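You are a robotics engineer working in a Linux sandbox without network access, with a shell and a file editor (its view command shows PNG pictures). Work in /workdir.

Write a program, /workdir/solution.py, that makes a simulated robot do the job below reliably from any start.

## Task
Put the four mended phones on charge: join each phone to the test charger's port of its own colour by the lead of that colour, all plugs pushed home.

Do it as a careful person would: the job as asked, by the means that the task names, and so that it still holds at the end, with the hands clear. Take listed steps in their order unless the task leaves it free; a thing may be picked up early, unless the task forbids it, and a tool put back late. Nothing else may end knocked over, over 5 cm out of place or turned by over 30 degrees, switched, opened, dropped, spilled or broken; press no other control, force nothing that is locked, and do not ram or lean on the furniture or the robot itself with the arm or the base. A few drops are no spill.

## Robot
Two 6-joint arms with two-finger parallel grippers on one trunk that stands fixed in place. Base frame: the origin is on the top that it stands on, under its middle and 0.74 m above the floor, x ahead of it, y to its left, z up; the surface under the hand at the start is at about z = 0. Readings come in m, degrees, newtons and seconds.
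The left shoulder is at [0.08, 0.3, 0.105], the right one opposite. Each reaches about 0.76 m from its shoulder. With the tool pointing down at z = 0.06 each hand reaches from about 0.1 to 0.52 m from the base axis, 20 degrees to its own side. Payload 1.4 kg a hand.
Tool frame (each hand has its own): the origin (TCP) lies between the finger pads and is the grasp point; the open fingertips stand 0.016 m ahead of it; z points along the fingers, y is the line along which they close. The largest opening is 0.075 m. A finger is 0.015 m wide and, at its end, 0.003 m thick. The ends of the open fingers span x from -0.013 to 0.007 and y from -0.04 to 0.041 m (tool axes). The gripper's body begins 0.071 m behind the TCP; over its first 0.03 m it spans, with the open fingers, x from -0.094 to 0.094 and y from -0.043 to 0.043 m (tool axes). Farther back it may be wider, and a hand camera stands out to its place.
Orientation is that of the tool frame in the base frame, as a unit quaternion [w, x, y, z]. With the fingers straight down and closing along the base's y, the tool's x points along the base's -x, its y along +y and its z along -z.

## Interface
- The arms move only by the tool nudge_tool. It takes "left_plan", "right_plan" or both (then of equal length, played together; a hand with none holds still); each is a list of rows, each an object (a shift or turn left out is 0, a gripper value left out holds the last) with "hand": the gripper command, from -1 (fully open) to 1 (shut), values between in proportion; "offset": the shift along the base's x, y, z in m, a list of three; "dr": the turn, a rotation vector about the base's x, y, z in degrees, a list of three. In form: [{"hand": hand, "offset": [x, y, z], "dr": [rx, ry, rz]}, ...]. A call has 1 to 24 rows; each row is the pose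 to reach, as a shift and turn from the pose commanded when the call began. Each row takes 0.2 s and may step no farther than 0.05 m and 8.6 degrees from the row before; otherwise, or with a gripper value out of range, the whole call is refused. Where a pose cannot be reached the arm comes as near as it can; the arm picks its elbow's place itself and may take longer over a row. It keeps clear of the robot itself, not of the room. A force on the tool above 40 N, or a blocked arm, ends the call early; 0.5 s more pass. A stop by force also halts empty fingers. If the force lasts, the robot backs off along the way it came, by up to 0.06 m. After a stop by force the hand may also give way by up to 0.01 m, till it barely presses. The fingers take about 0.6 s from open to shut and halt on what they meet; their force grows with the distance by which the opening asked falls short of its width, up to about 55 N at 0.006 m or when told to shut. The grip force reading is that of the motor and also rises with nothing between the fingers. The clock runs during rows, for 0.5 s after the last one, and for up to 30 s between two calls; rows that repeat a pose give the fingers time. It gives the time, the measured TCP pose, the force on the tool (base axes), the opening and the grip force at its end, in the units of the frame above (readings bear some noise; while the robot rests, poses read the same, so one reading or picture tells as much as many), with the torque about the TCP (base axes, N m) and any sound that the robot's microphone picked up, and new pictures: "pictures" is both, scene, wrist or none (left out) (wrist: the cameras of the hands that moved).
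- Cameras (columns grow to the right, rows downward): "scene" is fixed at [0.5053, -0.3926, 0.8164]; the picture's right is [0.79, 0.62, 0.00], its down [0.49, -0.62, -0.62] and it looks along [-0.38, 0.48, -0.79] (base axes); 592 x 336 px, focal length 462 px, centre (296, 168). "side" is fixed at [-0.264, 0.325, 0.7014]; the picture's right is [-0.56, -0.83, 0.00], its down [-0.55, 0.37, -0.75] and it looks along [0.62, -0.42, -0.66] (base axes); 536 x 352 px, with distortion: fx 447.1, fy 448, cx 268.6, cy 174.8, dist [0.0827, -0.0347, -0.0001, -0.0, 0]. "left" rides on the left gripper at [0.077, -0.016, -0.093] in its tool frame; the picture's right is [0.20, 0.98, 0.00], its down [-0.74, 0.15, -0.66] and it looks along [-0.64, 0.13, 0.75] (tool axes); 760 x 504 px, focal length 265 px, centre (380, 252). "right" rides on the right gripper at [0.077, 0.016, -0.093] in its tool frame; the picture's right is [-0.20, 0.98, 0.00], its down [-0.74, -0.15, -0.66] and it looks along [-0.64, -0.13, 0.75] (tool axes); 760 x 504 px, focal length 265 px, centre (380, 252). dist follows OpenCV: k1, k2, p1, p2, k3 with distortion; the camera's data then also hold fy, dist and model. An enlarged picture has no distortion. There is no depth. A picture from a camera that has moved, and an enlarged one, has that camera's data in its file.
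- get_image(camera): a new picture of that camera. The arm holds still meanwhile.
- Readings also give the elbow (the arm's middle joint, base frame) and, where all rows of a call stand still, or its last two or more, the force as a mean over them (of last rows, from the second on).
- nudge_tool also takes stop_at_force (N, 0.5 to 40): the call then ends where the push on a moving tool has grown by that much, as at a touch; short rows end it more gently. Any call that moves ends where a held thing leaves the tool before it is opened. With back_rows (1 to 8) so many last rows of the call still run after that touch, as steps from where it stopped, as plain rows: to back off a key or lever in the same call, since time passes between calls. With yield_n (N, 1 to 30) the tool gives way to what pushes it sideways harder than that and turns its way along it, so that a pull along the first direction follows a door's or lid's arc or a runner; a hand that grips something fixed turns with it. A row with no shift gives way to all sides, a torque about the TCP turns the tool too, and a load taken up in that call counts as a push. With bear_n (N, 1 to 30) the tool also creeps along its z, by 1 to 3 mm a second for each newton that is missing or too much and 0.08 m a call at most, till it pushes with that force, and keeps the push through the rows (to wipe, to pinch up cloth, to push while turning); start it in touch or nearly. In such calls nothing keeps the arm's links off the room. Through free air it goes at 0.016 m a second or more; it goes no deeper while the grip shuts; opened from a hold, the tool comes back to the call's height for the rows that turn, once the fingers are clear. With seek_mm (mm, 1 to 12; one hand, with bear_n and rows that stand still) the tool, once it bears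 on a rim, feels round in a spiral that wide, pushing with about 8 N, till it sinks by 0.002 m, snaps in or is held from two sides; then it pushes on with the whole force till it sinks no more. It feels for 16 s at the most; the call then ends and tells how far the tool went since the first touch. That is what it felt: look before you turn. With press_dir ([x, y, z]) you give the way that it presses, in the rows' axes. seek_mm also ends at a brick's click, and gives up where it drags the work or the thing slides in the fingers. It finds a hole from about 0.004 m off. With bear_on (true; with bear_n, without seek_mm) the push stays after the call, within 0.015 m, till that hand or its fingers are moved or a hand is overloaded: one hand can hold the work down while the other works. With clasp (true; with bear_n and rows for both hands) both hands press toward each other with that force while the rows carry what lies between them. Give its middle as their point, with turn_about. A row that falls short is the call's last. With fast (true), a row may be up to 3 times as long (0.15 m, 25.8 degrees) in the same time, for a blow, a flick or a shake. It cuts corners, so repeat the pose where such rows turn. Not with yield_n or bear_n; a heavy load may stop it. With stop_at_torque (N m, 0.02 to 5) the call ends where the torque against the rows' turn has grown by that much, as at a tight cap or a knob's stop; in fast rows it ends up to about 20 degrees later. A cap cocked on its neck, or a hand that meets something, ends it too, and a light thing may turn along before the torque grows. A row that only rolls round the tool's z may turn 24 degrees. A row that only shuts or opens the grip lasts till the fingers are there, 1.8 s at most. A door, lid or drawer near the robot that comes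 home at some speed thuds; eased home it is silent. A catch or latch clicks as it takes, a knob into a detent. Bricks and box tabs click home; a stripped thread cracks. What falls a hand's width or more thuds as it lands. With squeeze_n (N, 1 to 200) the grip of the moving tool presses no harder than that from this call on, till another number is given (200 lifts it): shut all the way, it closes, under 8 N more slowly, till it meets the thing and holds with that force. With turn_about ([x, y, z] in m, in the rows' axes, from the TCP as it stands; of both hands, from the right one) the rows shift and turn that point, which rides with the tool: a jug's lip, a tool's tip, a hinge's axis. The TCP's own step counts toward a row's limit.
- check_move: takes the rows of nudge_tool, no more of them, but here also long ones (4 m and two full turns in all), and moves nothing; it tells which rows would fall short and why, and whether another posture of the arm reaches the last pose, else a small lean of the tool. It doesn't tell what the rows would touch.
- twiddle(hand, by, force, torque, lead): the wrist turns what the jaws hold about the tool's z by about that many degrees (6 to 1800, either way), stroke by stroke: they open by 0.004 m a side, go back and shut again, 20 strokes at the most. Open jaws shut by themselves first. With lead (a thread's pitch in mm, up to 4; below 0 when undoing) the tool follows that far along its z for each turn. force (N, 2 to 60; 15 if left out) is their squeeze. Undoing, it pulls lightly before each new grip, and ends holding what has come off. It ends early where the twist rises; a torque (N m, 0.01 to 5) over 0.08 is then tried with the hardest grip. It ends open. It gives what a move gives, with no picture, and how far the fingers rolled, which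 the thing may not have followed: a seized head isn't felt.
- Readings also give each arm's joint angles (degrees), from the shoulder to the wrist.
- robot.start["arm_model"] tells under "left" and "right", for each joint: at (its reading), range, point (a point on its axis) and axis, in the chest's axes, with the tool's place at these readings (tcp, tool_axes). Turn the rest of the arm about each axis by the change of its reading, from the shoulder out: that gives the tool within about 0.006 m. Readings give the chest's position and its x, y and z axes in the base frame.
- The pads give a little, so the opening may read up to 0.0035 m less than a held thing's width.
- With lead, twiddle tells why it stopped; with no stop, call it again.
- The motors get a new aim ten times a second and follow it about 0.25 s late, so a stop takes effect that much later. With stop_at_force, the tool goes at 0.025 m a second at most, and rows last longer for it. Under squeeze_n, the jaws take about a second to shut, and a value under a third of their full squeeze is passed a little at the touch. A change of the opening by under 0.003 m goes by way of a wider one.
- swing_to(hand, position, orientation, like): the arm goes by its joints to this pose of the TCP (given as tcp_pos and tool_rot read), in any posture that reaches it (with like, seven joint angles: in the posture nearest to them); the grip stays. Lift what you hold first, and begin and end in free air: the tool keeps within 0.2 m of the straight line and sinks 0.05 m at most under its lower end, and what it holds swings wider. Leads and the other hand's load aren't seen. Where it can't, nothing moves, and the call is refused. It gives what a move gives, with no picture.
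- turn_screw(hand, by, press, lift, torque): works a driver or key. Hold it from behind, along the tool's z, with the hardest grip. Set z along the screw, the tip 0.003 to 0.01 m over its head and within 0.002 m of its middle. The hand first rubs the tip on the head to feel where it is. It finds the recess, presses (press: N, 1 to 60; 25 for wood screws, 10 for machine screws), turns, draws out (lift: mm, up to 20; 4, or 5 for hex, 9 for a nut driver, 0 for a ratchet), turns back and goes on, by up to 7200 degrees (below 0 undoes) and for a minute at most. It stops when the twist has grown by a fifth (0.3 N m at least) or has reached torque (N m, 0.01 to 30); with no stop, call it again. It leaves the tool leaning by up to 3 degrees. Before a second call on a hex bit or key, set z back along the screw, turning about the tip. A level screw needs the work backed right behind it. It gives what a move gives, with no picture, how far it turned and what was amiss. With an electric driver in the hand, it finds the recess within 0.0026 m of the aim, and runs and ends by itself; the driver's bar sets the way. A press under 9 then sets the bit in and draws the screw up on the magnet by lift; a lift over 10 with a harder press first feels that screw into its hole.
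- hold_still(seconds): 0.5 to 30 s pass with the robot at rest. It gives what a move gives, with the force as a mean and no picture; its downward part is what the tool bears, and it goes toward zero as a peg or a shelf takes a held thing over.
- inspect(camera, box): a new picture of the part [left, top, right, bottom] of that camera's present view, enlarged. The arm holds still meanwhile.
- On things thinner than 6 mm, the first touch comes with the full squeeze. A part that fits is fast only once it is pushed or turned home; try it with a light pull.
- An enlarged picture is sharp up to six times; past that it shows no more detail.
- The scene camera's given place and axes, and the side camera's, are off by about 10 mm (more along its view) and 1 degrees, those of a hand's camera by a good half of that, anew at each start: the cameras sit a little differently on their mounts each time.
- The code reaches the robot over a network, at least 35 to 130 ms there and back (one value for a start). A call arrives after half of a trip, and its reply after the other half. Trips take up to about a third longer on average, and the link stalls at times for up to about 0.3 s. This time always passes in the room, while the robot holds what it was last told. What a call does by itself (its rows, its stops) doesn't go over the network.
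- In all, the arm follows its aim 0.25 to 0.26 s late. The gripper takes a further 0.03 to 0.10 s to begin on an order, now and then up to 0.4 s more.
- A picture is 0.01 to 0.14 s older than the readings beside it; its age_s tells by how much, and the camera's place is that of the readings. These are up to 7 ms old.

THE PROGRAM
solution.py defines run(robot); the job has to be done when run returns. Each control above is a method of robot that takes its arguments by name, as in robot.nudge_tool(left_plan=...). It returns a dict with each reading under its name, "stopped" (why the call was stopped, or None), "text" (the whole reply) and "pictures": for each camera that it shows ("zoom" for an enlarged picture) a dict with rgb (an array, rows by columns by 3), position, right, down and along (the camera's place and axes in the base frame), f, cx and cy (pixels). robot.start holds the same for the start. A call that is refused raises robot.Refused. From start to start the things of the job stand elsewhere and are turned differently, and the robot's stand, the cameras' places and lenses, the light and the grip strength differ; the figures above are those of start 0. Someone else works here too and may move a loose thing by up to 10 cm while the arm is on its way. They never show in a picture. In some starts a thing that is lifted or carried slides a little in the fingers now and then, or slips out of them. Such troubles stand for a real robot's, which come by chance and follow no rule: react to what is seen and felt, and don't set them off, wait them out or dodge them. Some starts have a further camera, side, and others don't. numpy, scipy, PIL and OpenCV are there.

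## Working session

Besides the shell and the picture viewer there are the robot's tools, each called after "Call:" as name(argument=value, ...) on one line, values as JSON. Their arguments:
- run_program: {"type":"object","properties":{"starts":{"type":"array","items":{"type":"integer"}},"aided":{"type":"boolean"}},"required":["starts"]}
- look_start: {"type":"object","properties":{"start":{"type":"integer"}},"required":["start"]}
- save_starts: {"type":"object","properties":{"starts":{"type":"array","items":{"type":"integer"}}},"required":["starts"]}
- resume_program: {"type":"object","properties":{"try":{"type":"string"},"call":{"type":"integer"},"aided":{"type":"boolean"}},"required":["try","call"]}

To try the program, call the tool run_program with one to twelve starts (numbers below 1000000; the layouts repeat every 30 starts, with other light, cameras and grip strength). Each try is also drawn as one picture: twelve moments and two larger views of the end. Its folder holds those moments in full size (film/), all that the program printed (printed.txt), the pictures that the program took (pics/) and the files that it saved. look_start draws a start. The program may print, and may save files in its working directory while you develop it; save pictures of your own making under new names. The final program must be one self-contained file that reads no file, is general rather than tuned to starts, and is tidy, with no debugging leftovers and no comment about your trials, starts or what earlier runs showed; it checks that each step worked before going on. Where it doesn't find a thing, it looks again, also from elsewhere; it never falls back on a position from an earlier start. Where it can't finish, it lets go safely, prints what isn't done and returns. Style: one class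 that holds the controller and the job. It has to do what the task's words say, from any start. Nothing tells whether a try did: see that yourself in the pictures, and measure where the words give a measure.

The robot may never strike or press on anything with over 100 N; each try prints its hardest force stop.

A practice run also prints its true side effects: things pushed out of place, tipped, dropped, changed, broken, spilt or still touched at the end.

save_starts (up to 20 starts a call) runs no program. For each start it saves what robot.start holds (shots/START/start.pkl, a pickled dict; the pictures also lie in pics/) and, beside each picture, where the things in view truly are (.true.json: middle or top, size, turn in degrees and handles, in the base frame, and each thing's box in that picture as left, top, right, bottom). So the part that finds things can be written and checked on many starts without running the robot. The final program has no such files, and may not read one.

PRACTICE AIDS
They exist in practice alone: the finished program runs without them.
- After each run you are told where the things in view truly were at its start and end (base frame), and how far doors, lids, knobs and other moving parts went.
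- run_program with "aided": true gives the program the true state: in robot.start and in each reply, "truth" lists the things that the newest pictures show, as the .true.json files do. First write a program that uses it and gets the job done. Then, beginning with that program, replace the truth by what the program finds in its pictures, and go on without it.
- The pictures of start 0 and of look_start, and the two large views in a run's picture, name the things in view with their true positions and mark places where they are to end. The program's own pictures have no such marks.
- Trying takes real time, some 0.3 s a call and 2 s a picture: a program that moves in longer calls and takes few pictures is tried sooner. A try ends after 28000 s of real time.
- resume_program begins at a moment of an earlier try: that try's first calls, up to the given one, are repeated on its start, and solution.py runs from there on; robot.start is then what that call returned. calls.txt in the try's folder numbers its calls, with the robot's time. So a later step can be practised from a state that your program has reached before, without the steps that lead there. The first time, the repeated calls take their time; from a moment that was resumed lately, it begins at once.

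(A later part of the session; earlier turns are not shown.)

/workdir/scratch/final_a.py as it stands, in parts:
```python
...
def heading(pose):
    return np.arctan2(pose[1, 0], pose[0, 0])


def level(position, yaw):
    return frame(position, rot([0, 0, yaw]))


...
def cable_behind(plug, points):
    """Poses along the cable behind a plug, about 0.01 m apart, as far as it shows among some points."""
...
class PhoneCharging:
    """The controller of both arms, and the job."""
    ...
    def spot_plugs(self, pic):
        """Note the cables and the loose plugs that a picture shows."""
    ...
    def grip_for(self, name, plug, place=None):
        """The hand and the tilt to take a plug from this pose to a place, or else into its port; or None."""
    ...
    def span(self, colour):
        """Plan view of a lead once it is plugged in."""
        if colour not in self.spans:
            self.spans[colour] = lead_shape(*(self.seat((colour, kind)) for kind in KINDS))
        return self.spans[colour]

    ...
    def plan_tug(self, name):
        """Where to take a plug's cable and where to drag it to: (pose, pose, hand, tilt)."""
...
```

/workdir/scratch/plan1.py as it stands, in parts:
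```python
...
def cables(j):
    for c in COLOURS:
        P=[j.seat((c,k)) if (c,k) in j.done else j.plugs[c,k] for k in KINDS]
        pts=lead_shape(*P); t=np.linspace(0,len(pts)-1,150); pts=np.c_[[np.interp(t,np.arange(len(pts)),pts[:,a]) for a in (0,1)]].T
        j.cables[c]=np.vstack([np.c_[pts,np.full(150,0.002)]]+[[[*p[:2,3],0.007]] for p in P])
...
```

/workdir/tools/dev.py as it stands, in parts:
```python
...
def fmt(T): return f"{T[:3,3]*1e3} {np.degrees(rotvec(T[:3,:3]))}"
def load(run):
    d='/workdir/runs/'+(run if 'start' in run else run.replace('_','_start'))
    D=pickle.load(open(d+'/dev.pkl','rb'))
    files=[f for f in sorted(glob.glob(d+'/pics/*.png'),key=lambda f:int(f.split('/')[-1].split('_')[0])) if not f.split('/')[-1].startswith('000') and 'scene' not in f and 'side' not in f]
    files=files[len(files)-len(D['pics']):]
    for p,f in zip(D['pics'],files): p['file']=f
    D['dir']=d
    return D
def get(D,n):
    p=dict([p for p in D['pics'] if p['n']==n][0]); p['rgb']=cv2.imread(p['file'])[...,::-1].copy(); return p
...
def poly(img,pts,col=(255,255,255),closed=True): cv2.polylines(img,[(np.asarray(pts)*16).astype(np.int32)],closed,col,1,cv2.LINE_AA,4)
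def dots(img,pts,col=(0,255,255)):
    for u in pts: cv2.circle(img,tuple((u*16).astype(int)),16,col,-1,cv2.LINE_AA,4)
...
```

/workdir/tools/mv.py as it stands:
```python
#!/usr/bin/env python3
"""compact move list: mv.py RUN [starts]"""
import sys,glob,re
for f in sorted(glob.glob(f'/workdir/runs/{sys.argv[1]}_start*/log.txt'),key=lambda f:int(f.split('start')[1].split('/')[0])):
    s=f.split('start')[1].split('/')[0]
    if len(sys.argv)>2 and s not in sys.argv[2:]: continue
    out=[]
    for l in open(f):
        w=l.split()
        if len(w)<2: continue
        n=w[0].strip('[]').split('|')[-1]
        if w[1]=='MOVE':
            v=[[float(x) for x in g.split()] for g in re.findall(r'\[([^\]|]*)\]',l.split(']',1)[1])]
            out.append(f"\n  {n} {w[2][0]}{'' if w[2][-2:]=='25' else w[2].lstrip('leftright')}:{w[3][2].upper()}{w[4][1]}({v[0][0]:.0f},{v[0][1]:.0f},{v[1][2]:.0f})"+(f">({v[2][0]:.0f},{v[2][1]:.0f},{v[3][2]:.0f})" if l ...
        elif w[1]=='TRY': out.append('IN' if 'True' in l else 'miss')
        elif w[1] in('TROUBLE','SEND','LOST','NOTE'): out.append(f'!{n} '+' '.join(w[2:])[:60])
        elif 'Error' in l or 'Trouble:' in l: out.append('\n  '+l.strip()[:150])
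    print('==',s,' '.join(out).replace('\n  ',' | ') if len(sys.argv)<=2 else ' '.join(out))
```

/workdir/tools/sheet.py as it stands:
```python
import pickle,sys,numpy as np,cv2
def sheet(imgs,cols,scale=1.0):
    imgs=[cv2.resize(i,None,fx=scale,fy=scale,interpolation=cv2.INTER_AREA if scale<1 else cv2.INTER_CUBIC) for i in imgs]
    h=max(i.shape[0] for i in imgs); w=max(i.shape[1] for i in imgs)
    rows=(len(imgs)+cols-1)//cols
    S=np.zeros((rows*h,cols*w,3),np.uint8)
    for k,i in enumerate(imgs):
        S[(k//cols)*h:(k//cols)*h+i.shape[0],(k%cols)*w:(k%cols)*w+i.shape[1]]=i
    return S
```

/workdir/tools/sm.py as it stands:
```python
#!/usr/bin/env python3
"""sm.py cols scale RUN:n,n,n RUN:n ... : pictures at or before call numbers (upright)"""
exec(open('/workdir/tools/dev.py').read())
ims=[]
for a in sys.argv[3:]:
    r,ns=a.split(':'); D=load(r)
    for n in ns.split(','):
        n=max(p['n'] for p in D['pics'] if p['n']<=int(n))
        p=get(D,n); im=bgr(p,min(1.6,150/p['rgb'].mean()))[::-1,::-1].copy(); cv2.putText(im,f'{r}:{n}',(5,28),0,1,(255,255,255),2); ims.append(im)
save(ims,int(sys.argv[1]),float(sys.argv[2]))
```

View /workdir/scratch/a.png

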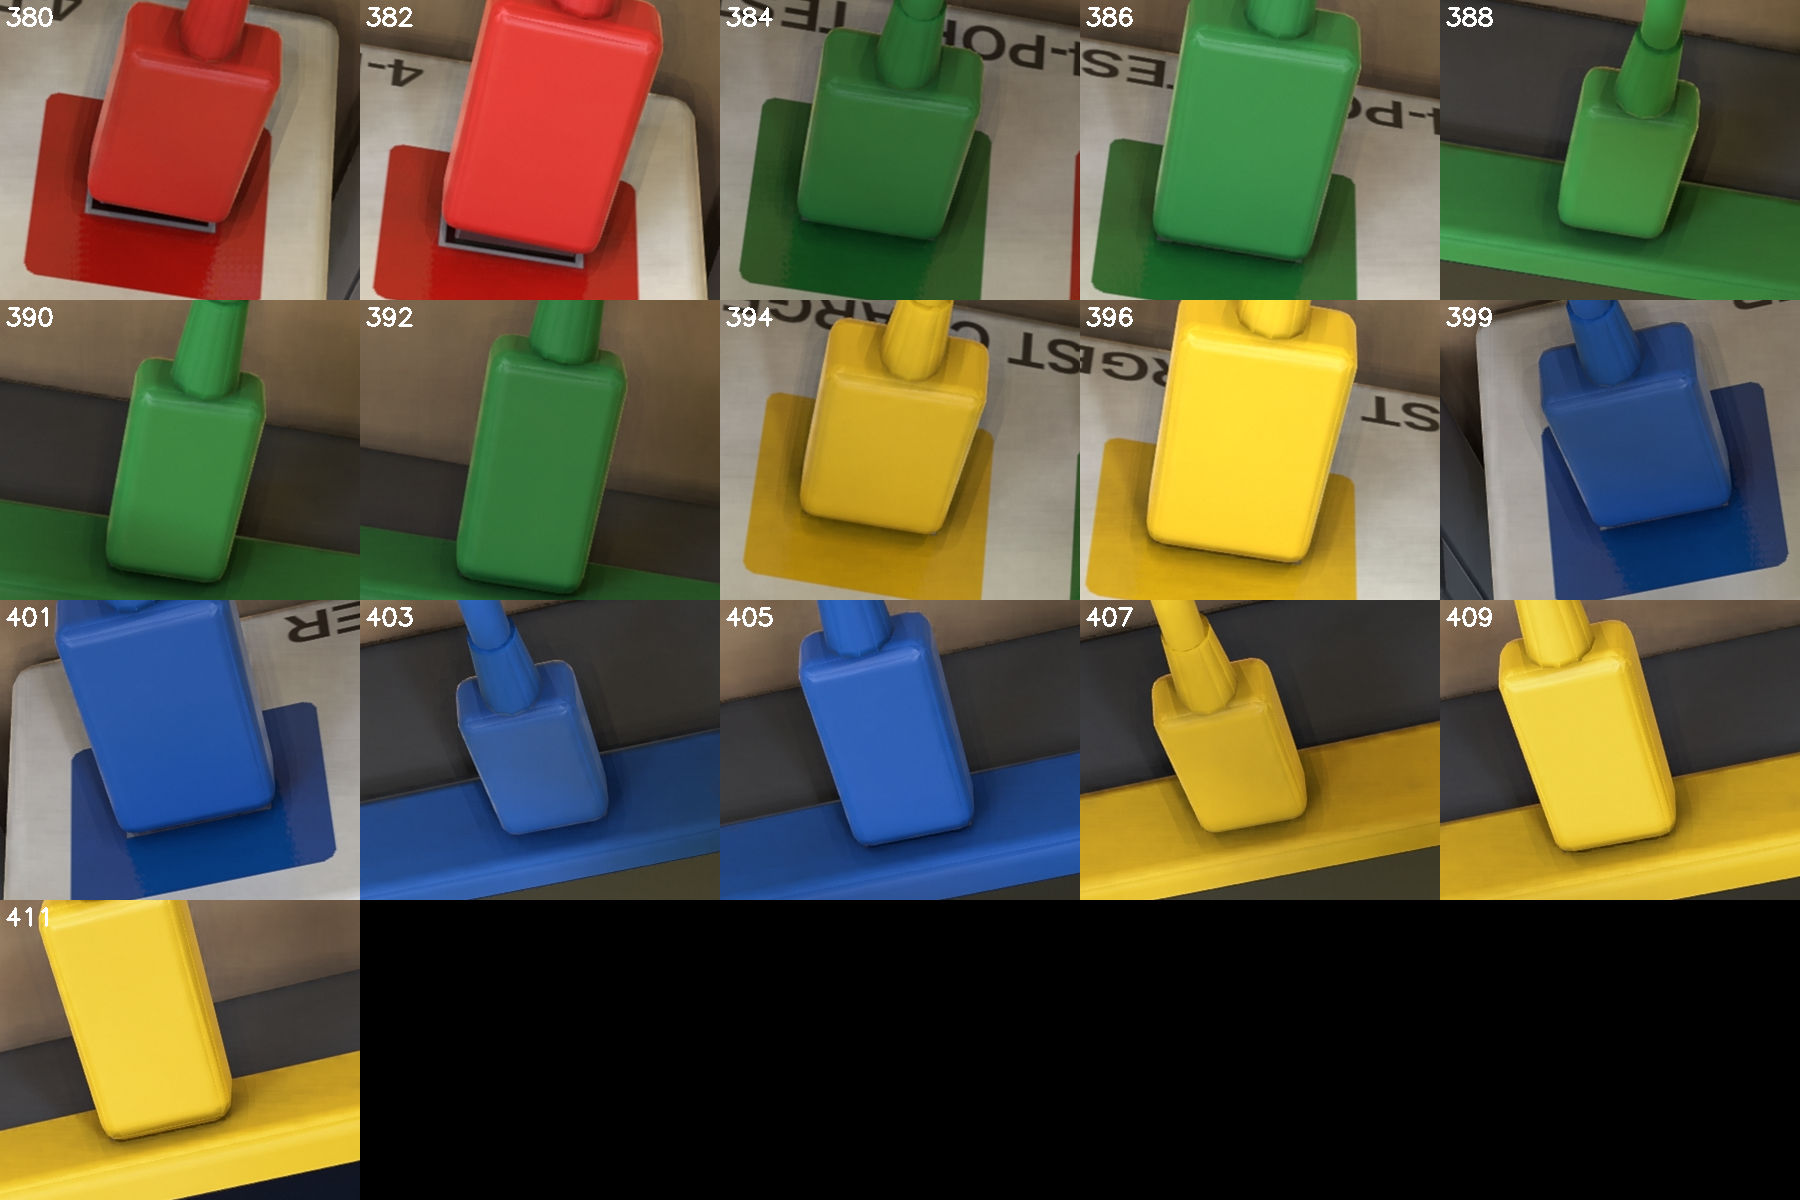

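```bash
cd /workdir && cat > scratch/q3.py <<'E'
exec(open('/workdir/tools/dev.py').read())
import re
rows=[]
for d in sorted(glob.glob('/workdir/runs/0[23]*_start*')):
    if int(d.split('/')[-1][:3])<int(sys.argv[1]): continue
    try: D=pickle.load(open(d+'/dev.pkl','rb'))
    except Exception: continue
    ms=sorted(D['marks'].values(),key=lambda m:m[0]); log=open(d+'/log.txt').read().split('\n')
    for (n0,a),(n1,b) in zip(ms,ms[1:]):
        new=b['done']-a['done']
        for name in new:
            if name[1]!='wide': continue
            c=name[0]; N=(c,'narrow')
            if name not in a['plugs'] or N not in a['plugs'] or N not in b['plugs']: continue
            s=b['sides'].get(c,0); G=a['ports'][name][:3,3]; W=a['plugs'][name]; P=a['plugs'][N]; Q=b['plugs'][N]
            tr=sum(1 for l in log if 'TROUBLE' in l and n1<=int(l.split('|')[1].split(']')[0])<=n1+14)
            rows.append((s*(G[1]-P[1,3])*1e3,d[-12:],c,s,((W[:2,3]-G[:2])*1e3).round(),((P[:2,3]-G[:2])*1e3).round(),((Q[:2,3]-G[:2])*1e3).round(),round(np.degrees(heading(Q))),tr))
rows.sort(key=lambda r:-r[0]); print(len(rows))
for r in rows[:int(sys.argv[2])]: print(f'{r[0]:.0f}',*r[1:])
E
python3 scratch/q3.py 27 36
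```

```text
190
132 035_start155 red 1.0 [-211. -173.] [-216. -132.] [-216. -135.] 0 2
37 /027_start50 yellow 1.0 [-203.  -61.] [-216.  -37.] [-217.  -37.] 9 0
16 /027_start56 green -1.0 [-177.   80.] [-209.   16.] [-211.   14.] -18 0
-7 /030_start86 green -1.0 [-199.   71.] [-188.   -7.] [-190.  -10.] 0 0
-19 /027_start32 blue -1.0 [-124.   -6.] [-114.  -19.] [-114.  -21.] 36 0
-21 033_start126 green -1.0 [-103.   51.] [-102.  -21.] [-101.  -22.] 0 0
-26 /027_start50 green -1.0 [-35.  45.] [-35. -26.] [-32. -28.] 0 0
-27 033_start126 yellow 1.0 [-197. -130.] [-258.   27.] [-259.   27.] 45 0
-44 /030_start70 yellow 1.0 [-163.  -69.] [-100.   44.] [-102.   44.] -9 0
-46 035_start155 yellow 1.0 [-203.   27.] [-198.   46.] [-194.   50.] -27 0
-46 032_start100 yellow 1.0 [-163.  -67.] [-97.  46.] [-100.   48.] -9 0
-48 /027_start40 yellow 1.0 [-170.  -76.] [-102.   48.] [-97.  49.] -9 0
-52 /032_start92 yellow 1.0 [-222.   -8.] [-217.   52.] [-216.   50.] 0 0
-53 033_start126 red 1.0 [-166.   11.] [-206.   53.] [-205.   58.] 27 0
-54 /027_start32 yellow 1.0 [-217.  -37.] [-216.   54.] [-217.   48.] 0 0
-54 /030_start62 yellow 1.0 [-215.  -25.] [-212.   54.] [-211.   53.] 0 0
-56 /027_start42 yellow 1.0 [-54. -10.] [-45.  56.] [-45.  60.] -9 0
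-56 033_start132 yellow 1.0 [-61. -18.] [-45.  56.] [-42.  60.] -9 0
-58 032_start102 yellow 1.0 [-63. -20.] [-53.  58.] [-39.  59.] -9 0
-61 032_start103 green -1.0 [-197.   37.] [-192.  -61.] [-191.  -57.] -18 0
-69 /030_start62 blue -1.0 [-125.  -17.] [-116.  -69.] [-117.  -70.] 18 0
-73 /032_start92 blue -1.0 [-127.  -16.] [-121.  -73.] [-122.  -76.] 9 0
-74 032_start117 yellow 1.0 [-197.   -7.] [-191.   74.] [-191.   73.] 9 0
-75 /030_start87 yellow 1.0 [-198.   -9.] [-179.   75.] [-179.   74.] 0 0
-77 /027_start40 blue -1.0 [-184.  -67.] [-162.  -77.] [-164.  -77.] 36 0
-81 033_start138 yellow 1.0 [-133.   13.] [-115.   81.] [-111.   83.] -18 0
-81 /030_start84 yellow 1.0 [-213.   19.] [-178.   81.] [-177.   75.] -9 0
-81 033_start129 blue -1.0 [-34. -12.] [-57. -81.] [-57. -83.] -9 0
-84 /027_start56 yellow 1.0 [-68.  58.] [-73.  84.] [-79.  89.] 18 0
-85 /027_start43 green -1.0 [-193.   60.] [-187.  -85.] [-204.  -54.] -27 0
-86 /032_start90 yellow 1.0 [-133.   25.] [-101.   86.] [-100.   87.] -27 0
-88 /030_start89 yellow 1.0 [-129.   16.] [-126.   88.] [-128.   86.] 0 0
-89 /030_start60 yellow 1.0 [-168.   26.] [-197.   89.] [-197.   91.] 9 0
-89 033_start136 green -1.0 [-198.  -27.] [-173.  -89.] [-182.  -88.] 9 0
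-90 032_start101 green -1.0 [-89. -37.] [-68. -90.] [ -56. -100.] 27 0
-92 /030_start87 red 1.0 [-223.   50.] [-200.   92.] [-200.   91.] -18 0
```

```bash
cd /workdir && awk -F'[]|]' '$2>=322 && $2<=375' runs/035_start155/log.txt | grep -vE "crossings|sees|hover|MARK" | cut -c1-200 | head -40; python3 tools/sm.py 3 0.75 035_start155:334,343,346,359,373,336
```

```text
[624|323]   sight (21, '[-0.    0.3   0.25] [0. 0. 0.]')
[624|323]     nose [-12.47  -0.96  -0.66] [ 0.4   0.2  -0.27]
[628|324]     gate [-7.21  0.25  3.48] [ 0.08  0.08 -0.21]
[631|325]     gate [-5.03  0.08  4.39] [-0.07  0.03  0.23]
[634|326]   touch [-0.21 -0.11  0.44] [-0.2   0.53 -0.16]
[637|327] HEARD heard: snap
[637|327]   press 13.0 [11.7   0.56  3.12] [-0.21 -0.66  0.29] ['heard: snap']
[639|328]   rest [ 7.84 -1.26  2.74] [-0.22 -0.1  -0.23]
[639|328] TRY left ('red', 'wide') (0.4, 1.7) True
[646|332] PLAN ('red',) [] []
[646|332]   costs []
[646|332] MOVE left25 ('red', 'narrow') [371.44  41.21   3.5 ] [  0.   0. -63.] -> False
[650|334]   close 0.54 (np.float64(0.64), '[376.66  35.17   4.68] [ -1.77  -0.4  -59.36]') 0.64
[650|334]   fork yellow 0
[650|334]   fork green 35
[650|334] TROUBLE another lead is between the fingers
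[657|337] PLAN ('red',) [] []
[657|337]   costs []
[657|337] MOVE rightT ('red', 'narrow') [378.77  36.89   3.5 ] [  0.   0. -54.] -> [288.77  36.89   3.5 ] [  0.   0. -54.] [355.    75.13   4.  ] [  0.     0.   120.84] 25.0
[674|343]   landed [5.44 3.78 5.96]
[674|344]   fork yellow 2
[674|344]   fork green 24
[674|344] TROUBLE another lead is between the fingers
[683|348] PLAN ('red',) [] []
[683|348]   costs []
[683|348] MOVE left25 ('red', 'narrow') [380.48  34.68   3.5 ] [  0.   0. -54.] -> False
[691|351]   close 0.62 (np.float64(0.79), '[377.    34.57   6.75] [-10.09   5.2  -58.85]') 0.79
[691|351]   fork yellow 0
[691|351]   fork green 33
[691|351] TROUBLE another lead is between the fingers
[697|354] PLAN ('red',) [] []
[697|354]   costs []
[697|354] MOVE rightT ('red', 'narrow') [381.15  37.35   3.5 ] [  0.   0. -54.] -> [291.15  37.35   3.5 ] [  0.   0. -54.] [357.69  76.62   4.  ] [  0.     0.   116.73] 25.0
[713|359]   landed [3.52 5.05 2.67]
[713|360]   fork yellow 3
[713|360]   fork green 17
[713|360] TROUBLE another lead is between the fingers
[722|364] PLAN ('red',) [] []
[722|364]   costs []
[722|364] MOVE left25 ('red', 'narrow') [382.59  35.44   3.5 ] [  0.   0. -54.] -> False
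```

View /workdir/scratch/a.png

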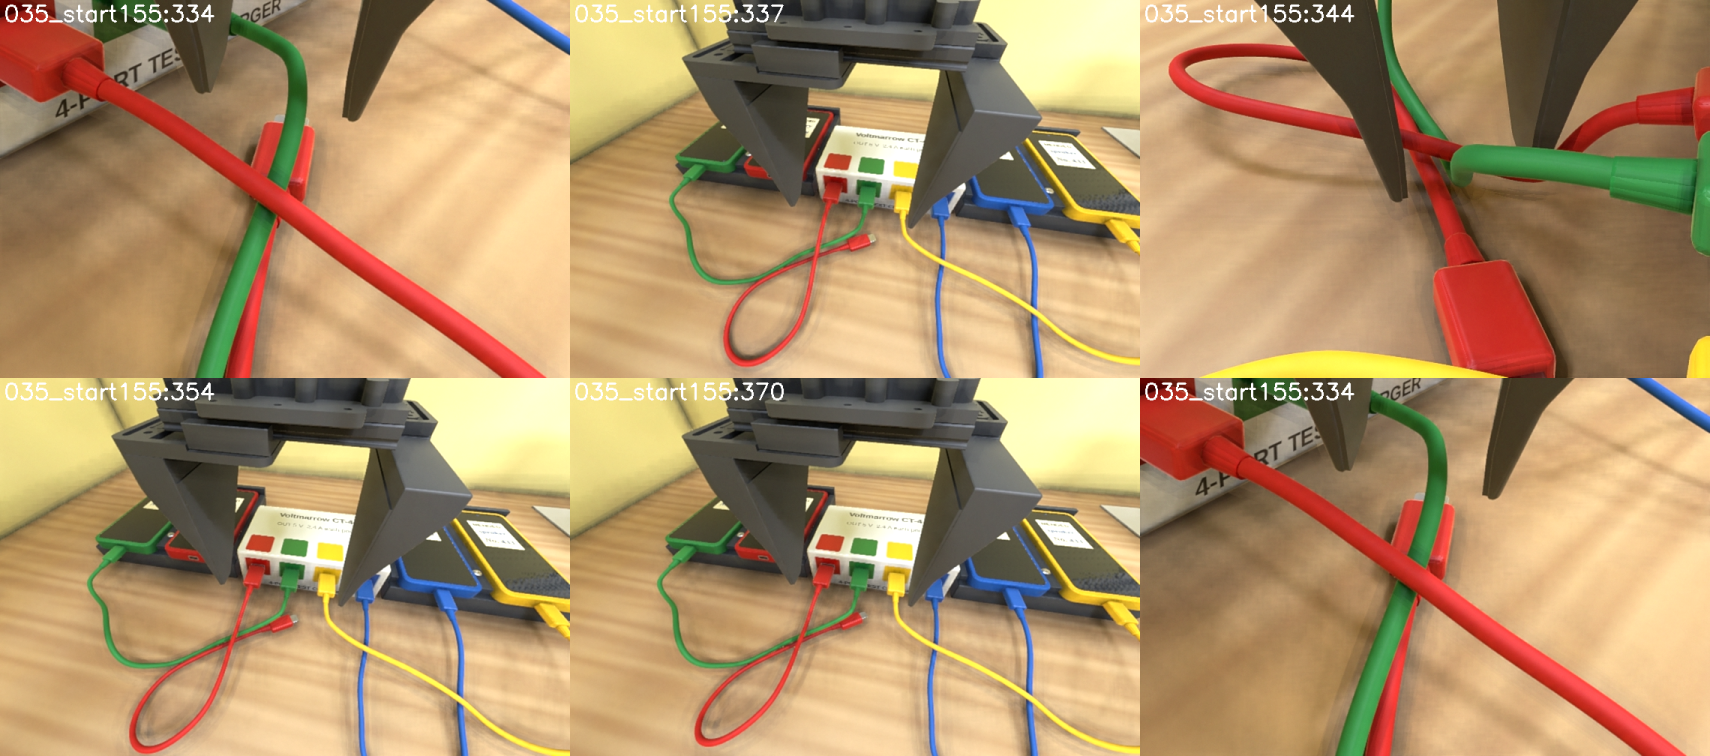

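```bash
cd /workdir && cat > scratch/q4.py <<'E'
exec(open('/workdir/tools/dev.py').read())
D=load('035_start155')
st=[m for m in D['marks'].values() if m[0]==337][0][1]
job=PhoneCharging.__new__(PhoneCharging); job.__dict__.update(st); job.note=lambda *a:None
name=('red','narrow'); plug=job.plugs[name]
im=np.zeros((800,1000,3),np.uint8)
def px(p): return np.c_[(0.25-np.atleast_2d(p)[:,1])*3000,(0.45-np.atleast_2d(p)[:,0])*3000]
for c,col in (('red',(0,0,255)),('green',(0,255,0)),('yellow',(0,255,255)),('blue',(255,0,0))):
    dots(im,px(job.cables[c]),col)
    if c!='red': poly(im,px(job.span(c)),col,False)
for h in cable_behind(plug,job.cables['red']):
    print(fmt(h),[job.grip_for(name,h@level([0,0,0],t),h@level([0,0,0],t)) for t in (0,np.pi)]); cv2.circle(im,tuple(px(h[:2,3])[0].astype(int)),8,(255,255,255),1)
print([fmt(x) if k<2 else x for k,x in enumerate(job.plan_tug(name))])
cv2.imwrite('/workdir/scratch/a.png',im)
E
python3 scratch/q4.py; grep -h "MOVE.*T (" runs/0[23]*/log.txt | wc -l; for f in $(grep -l "MOVE.*T (" runs/0[23]*/log.txt); do r=${f#runs/}; r=${r%/log.txt}; python3 tools/mv.py ${r%%_*} ${r##*start} | grep -A1 -B1 "T:" | sed "s/^/$r/"; done | cut -c1-150 | head -60
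```

```text
28
029_start65  41 l:Yw(344,81,36)>(234,31,1) 
029_start65  62 lT:Rw(402,148,-9)>(342,148,-9) 
029_start65  73 lT:Rn(380,216,-9)>(350,246,-9) 
029_start65  84 l12:Rw(348,148,-18)>(231,157,1) 
029_start65  101 l:Gw(385,-1,18) IN 
029_start65  123 rT:Gn(398,-59,-9)>(368,-89,-9) !129 the cable is not in the fingers 
029_start65  132 l:Gn(399,-61,-9) IN 
029_start65  161 r:Bw(332,-198,36) IN 
029_start65  183 rT:Bn(362,-188,-45)>(332,-158,-45) 
029_start65  192 r:Bn(336,-157,-45) IN 
029_start65  216 l:Yw(230,27,0) miss IN 
029_start65  253 rT:Yn(289,141,72)>(289,51,72) 
029_start65  263 r:Yn(287,80,72) miss IN 
029_start71  44 l:Yw(342,52,9)>(228,42,0) 
029_start71  58 rT:Yn(258,113,-9)>(288,83,-9) 
029_start71  74 r:Yw(240,28,-9)>(208,24,0) 
029_start71  91 lT:Rw(365,207,27)>(335,177,27) 
029_start71  102 lT:Rn(331,273,27)>(301,243,27) 
029_start71  119 l12:Rw(339,175,18)>(228,168,0) 
029_start71  136 l:Gw(336,-12,27) IN 
029_start71  159 rT:Gn(372,-71,-18)>(342,-101,-18) 
029_start71  169 l:Gn(337,-116,-45) IN 
029_start71  198 r:Bw(359,-196,27) IN 
029_start71  221 rT:Bn(367,-197,-45)>(337,-167,-45) !226 the cable is not in the fingers 
029_start71  229 r:Bn(366,-199,-45) IN 
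029_start74== 74 
029_start74  47 rT:Bn(253,-164,18)>(283,-194,18) 
029_start74  58 l:Bw(239,-93,27)>(188,-120,0) 
029_start74  74 r:Gw(284,54,-9)>(188,42,0) 
029_start74  90 lT:Gn(226,-17,18)>(196,-47,18) 
029_start74  104 l:Yw(315,91,0) IN 
029_start74  126 lT:Yn(320,160,27)>(290,130,27) !131 the cable is not in the fingers 
029_start74  134 r:Yn(319,162,27) IN 
029_start74  165 rT:Rw(267,213,27)>(237,183,27) 
029_start74  180 l:Rw(252,190,18) IN 
029_start74  202 lT:Rn(262,262,63)>(292,232,63) 
029_start74  211 l:Rn(295,232,54) IN 
029_start75  61 l:Gw(361,21,0)>(236,17,-1) 
029_start75  76 lT:Gn(258,-38,9)>(198,-38,9) !81 the cable is not in the fingers 
029_start75  86 l:Gw(235,21,0)>(237,53,-1) 
029_start75  102 l:Yw(380,81,-27) IN 
029_start75  125 lT:Yn(416,138,9)>(356,108,9) !130 the cable is not in the fingers 
029_start75  135 l:Yn(416,138,9)>(324,141,-1) 
029_start75  147 r:Yn(337,162,45) IN 
029_start75  179 lT:Rw(373,190,-9)>(343,160,-9) 
029_start75  192 l:Rw(343,159,-18) IN 
029_start75  216 lT:Rn(387,250,36)>(357,220,36) !221 the cable is not in the fingers 
029_start75  224 l:Rn(388,250,36) IN 
029_start75--
029_start75  295 r:Bw(229,-113,0) miss IN 
029_start75  333 lT:Bn(290,-167,-72)>(290,-107,-72) 
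029_start75  344 l:Bn(285,-117,-72) IN
030_start60  394 l:Bn(212,-154,-90) !403 the fingers do not get round the plug 
030_start60  407 lT:Bn(212,-154,-90)>(242,-124,-90) 
030_start60  418 l:Bn(247,-136,-81) IN 
030_start60--
030_start60  458 l:Rw(191,99,-0) IN 
030_start60  480 rT:Rn(210,256,90)>(240,226,90) 
030_start60  492 l:Rn(228,241,81) IN
030_start77  239 r:Rw(196,176,0)>(158,111,-0) !248 the fingers do not get round the plug Traceback (most recent call last):
  File "/workdir/scratch/q4.py", line 3, in <module>
    st=[m for m in D['marks'].values() if m[0]==337][0][1]
       ~~~~~~~~~~~~~~~~~~~~~~~~~~~~~~~~~~~~~~~~~~~~~^^^
IndexError: list index out of range
```

View /workdir/scratch/a.png

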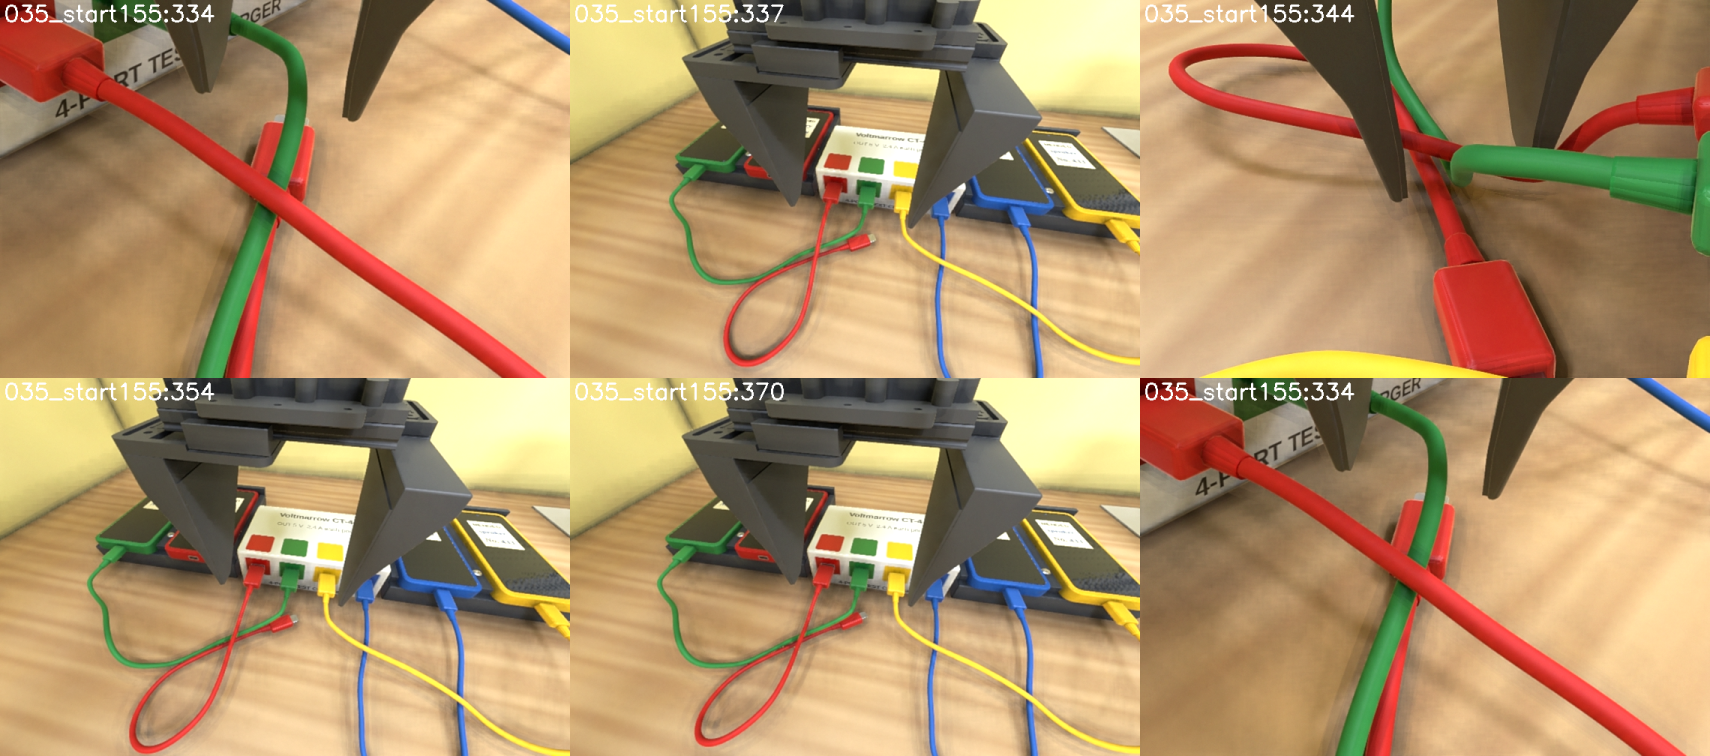

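```bash
cd /workdir && python3 - <<'E'
s=open('scratch/q4.py').read()
s=s.replace("st=[m for m in D['marks'].values() if m[0]==337][0][1]","print([(k,m[0]) for k,m in D['marks'].items()]); st=[m for m in D['marks'].values() if m[0]<=337][-1][1]")
s=s.replace("name=('red','narrow');","p=get(D,337); job.spot_plugs(p); name=('red','narrow');")
open('scratch/q4.py','w').write(s)
E
python3 scratch/q4.py; sed -n 325,345p src/e_plan.py
```

```text
[('survey', 35), ('m1', 53), ('m2', 71), ('m3', 100), ('m4', 125), ('m5', 166), ('m6', 194), ('m7', 209), ('m8', 231), ('m9', 247), ('m10', 278), ('m11', 307), ('m12', 330), ('m13', 334), ('m14', 344), ('m15', 351), ('m16', 360), ('m17', 367), ('m18', 374), ('end', 378)]
[360.25  67.25   4.  ] [  0.    0.  -64.5] [('left', 25.0), ('right', 25.0)]
[355.    75.13   4.  ] [  0.     0.   -59.16] [('left', 25.0), ('right', 25.0)]
[349.4  82.9   4. ] [  0.    0.  -55.9] [('left', 25.0), ('right', 25.0)]
[343.53  91.76   4.  ] [  0.    0.  -56.3] [('left', 25.0), ('right', 25.0)]
[337.53  99.76   4.  ] [  0.     0.   -54.19] [('left', 25.0), ('right', 25.0)]
[331. 107.   4.] [  0.     0.   -50.05] [('left', 25.0), ('right', 25.0)]
[324.   114.22   4.  ] [  0.     0.   -47.28] [('left', 25.0), ('right', 25.0)]
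[316.4 120.2   4. ] [  0.     0.   -41.28] [('left', 25.0), None]
['[355.    75.13   4.  ] [  0.     0.   120.84]', '[265.    75.13   4.  ] [  0.     0.   120.84]', 'right', 25.0]
            move = self.choose()
            if move is None:
                raise Trouble("no loose plug can be found")
            if self.setbacks[move[0]] > MOST_SETBACKS:
                raise Trouble("too many attempts have failed")
            self.goal = self.lead_order()[0]
            self.make(*move)
            self.note_checkpoint()
            for name in (move[0], partner_of(move[0])):
                if name in self.plugs and name not in self.scores:
                    self.look_for(name)

    def run(self):
        """Do the job, leave both hands empty and clear, and tell what is not done."""
        try:
            self.survey()
            self.work()
        except (Trouble, self.robot.Refused) as trouble:
            print(f"Stopped: {trouble}.")
        finally:
            self.put_back()
```

View /workdir/scratch/a.png

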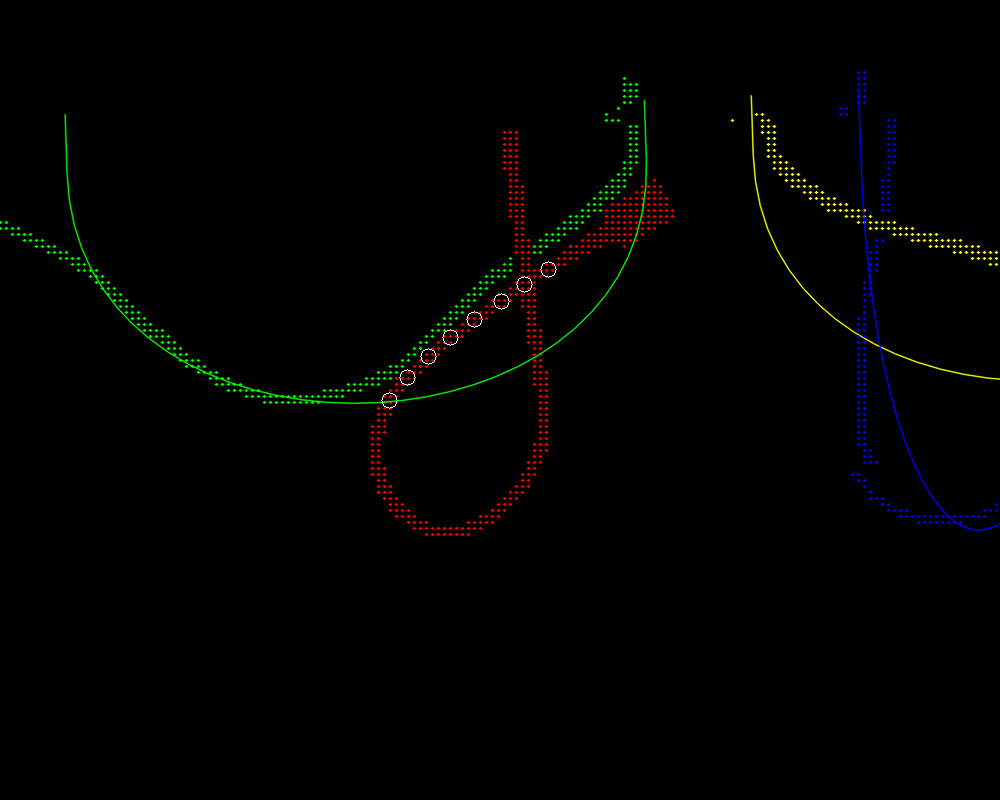

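```bash
cd /workdir && sed -n 84,92p src/d_job.py && sed -n 132,146p src/d_job.py && sed -n 254,282p src/d_job.py && sed -n 345,410p src/d_job.py
```

```text
    def find_missing(self):
        """Look all over the table for plugs whose place is not known."""
        middle = self.middle()
        for back, y in ((0.10, -0.20), (0.10, -0.06), (0.10, 0.08), (0.10, 0.22), (0.19, 0.22), (0.19, 0.08),
                        (0.19, -0.06), (0.19, -0.20), (0.10, -0.32), (0.06, -0.13), (0.06, 0.0), (0.06, 0.15),
                        (0.10, 0.34)):
            if self.searched or len(self.plugs) + len(self.done) == len(self.ports):
                return
        return unrolled(pic["pose"] @ pose)

    def check_fork(self, pic, name, plug):
        """Make sure that no lead that is plugged in passes where the fingers close round a thing at this pose."""
        grid = np.array(list(product(np.arange(-0.035, 0.005, 0.002), np.arange(-0.016, 0.017, 0.002), [0])))
        pixels = project(pic, apply(inv(pic["pose"]) @ plug, grid))
        pixels = pixels[in_picture(pic, pixels)]
        for colour in set(self.seated()) - {name[0]}:
            count = (sample(colour_map(pic, colour), pixels) > 0.6).sum()
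            self.note("  fork", colour, count)
            if count > 6:
                self.snags[name] += 1
                raise Trouble("another lead is between the fingers")

    def sink(self, hand, place):
        self.plugs[name] = place
        self.let_go()

    def tug(self, name):
        """Drag a plug that cannot be picked up into the open, by its own cable."""
        hold, goal, hand, tilt = self.plan_tug(name)
        grip, plug = grip_pose("wide", tilt), self.plugs[name]
        self.note("MOVE", hand + "T", name, fmt(plug), "->", fmt(goal @ inv(hold) @ plug), fmt(hold), tilt)
        self.travel(hand, frame([0, 0, 0.03]) @ hold @ grip, grip=1 - 2 * 0.022 / FULL_OPENING)
        self.lower(hand, hold @ grip, self.sink(hand, hold))
        pic = self.look_at(hand, hold[:3, 3], 3.5)
        self.check_fork(pic, name, hold @ frame([0.008, 0, 0]))
        across = apply(inv(self.arms[hand]["mount"]), TIP + np.linspace([0, -0.009, -0.002], [0, 0.009, -0.002], 19))
        if sample(colour_map(pic, name[0]), project(pic, across)).max() < 0.5:
            raise Trouble("the cable is not between the fingers")
        self.disturb(name[0])
        try:
            self.send(hand, [self.arms[hand]["aim"]] * 3, grip=1)
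            self.note("  width", self.reading[hand + "_grip_width"])
            if self.reading[hand + "_grip_width"] > 0.004:
                raise Trouble("the fingers hold more than the cable")
            lift = frame([0, 0, 0.006])
            self.go(hand, lift @ hold @ grip, lift @ goal @ grip, step=0.008, turn=4.0, learn=False)
            self.plugs[name] = goal @ inv(hold) @ plug
        finally:
            self.open_to(hand, 0.016)
        self.withdraw(hand)

    # ------------------------------------------------------------ plugging in
    def push_home(self, port, offset, way, regardless):
        """Lead the tip on to the port and, unless it has dropped below it, bear on it till it snaps in.

        A phone that stands forward of its stop slides back first; the push follows it.
        """
        hand, kind = self.held["hand"], self.held["name"][1]
        arm, touch, end = self.arms[hand], offset + 0.004 * way, SHELL[kind] + 0.002
        self.go(hand, self.tool_for(port, touch), step=0.001, learn=False)
        self.note("  touch", fmt(inv(port) @ self.nose()))
        if (inv(port) @ self.nose())[2, 3] < -0.0023 and not regardless:
            return
        path = self.plan(hand, [self.tool_for(port, [end, *touch[1:]])], least=10)
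        if path is None:
            raise Blocked(f"the {hand} arm cannot reach")
        pose, jac = forward(arm["chain"], path[-1], True)
        lever = pose[:3, :3] @ (self.held["pose"] @ nose_of(kind))[:3, 3]
        per_newton = jac.T @ np.r_[port[:3, 0], np.cross(lever, port[:3, 0])] / STIFFNESS
        per_metre = np.linalg.solve(jac, np.r_[port[:3, 0], 0, 0, 0])
        force = PUSH
        with suppress(Trouble):
            loads = np.outer(np.linspace(0, 1, len(path)) ** 1.5 * force, per_newton)
            self.follow(hand, path, learn=False, loads=loads)
            self.note("  press", force, fmt(inv(port) @ self.nose()), [l for l in self.reading["text"].split("\n") if "heard" in l])
            for harder in (4.0, 0.0):
                slide = np.clip((inv(port) @ self.nose())[0, 3] - end - 0.003, 0, 0.014) * (kind == "narrow")
                if self.snapped or not (harder or slide > 0.003):
                    break
                force, end = force + harder, end + slide
                more = harder * per_newton + slide * per_metre
                self.send(hand, [arm["aim"] + more * share for share in (0.2, 0.4, 0.6, 0.8, 1, 1)])
                self.note("  press", force, fmt(inv(port) @ self.nose()), [l for l in self.reading["text"].split("\n") if "heard" in l])
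        rest = arm["q"] - 0.00012 * force * per_metre + arm["edges"].mean(0)
        self.send(hand, [arm["aim"] + (rest - arm["aim"]) * share for share in (0.3, 0.6, 0.85, 1)])
        self.note("  rest", fmt(inv(port) @ self.nose()))

    def insert(self):
        """Put the held plug into its port and let go of it."""
        hand, name = self.held["hand"], self.held["name"]
        port, self.snapped = None, False
        for attempt, (y, z) in enumerate(((0.4, 1.7), (1.3, 1.9), (0.3, 0.3), (-0.8, 1.7), (0.6, 3.2))):
            if port is None:
                port = self.view_port(attempt and 1 + attempt // 2)
            offset = np.array([0, y * self.arms[hand]["side"], z]) / 1000
            port, way = self.line_up(port, offset)
            self.push_home(port, offset, way, attempt > 2)
            self.note("TRY", hand, name, (y, z), self.snapped)
            if self.snapped:
                self.done.add(name)
                self.forget(name)
                self.let_go()
                return
            ahead = (inv(port) @ self.nose())[0, 3]
            back = frame(-max(ahead + 0.008, 0.012) * port[:3, 0])
            self.go(hand, back @ self.tool(hand), step=0.002, learn=False)
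            self.check_grip()
            if attempt == 2 or abs(ahead - 0.002) > 0.006:
                port = None
        raise Trouble("the plug does not go in")
```

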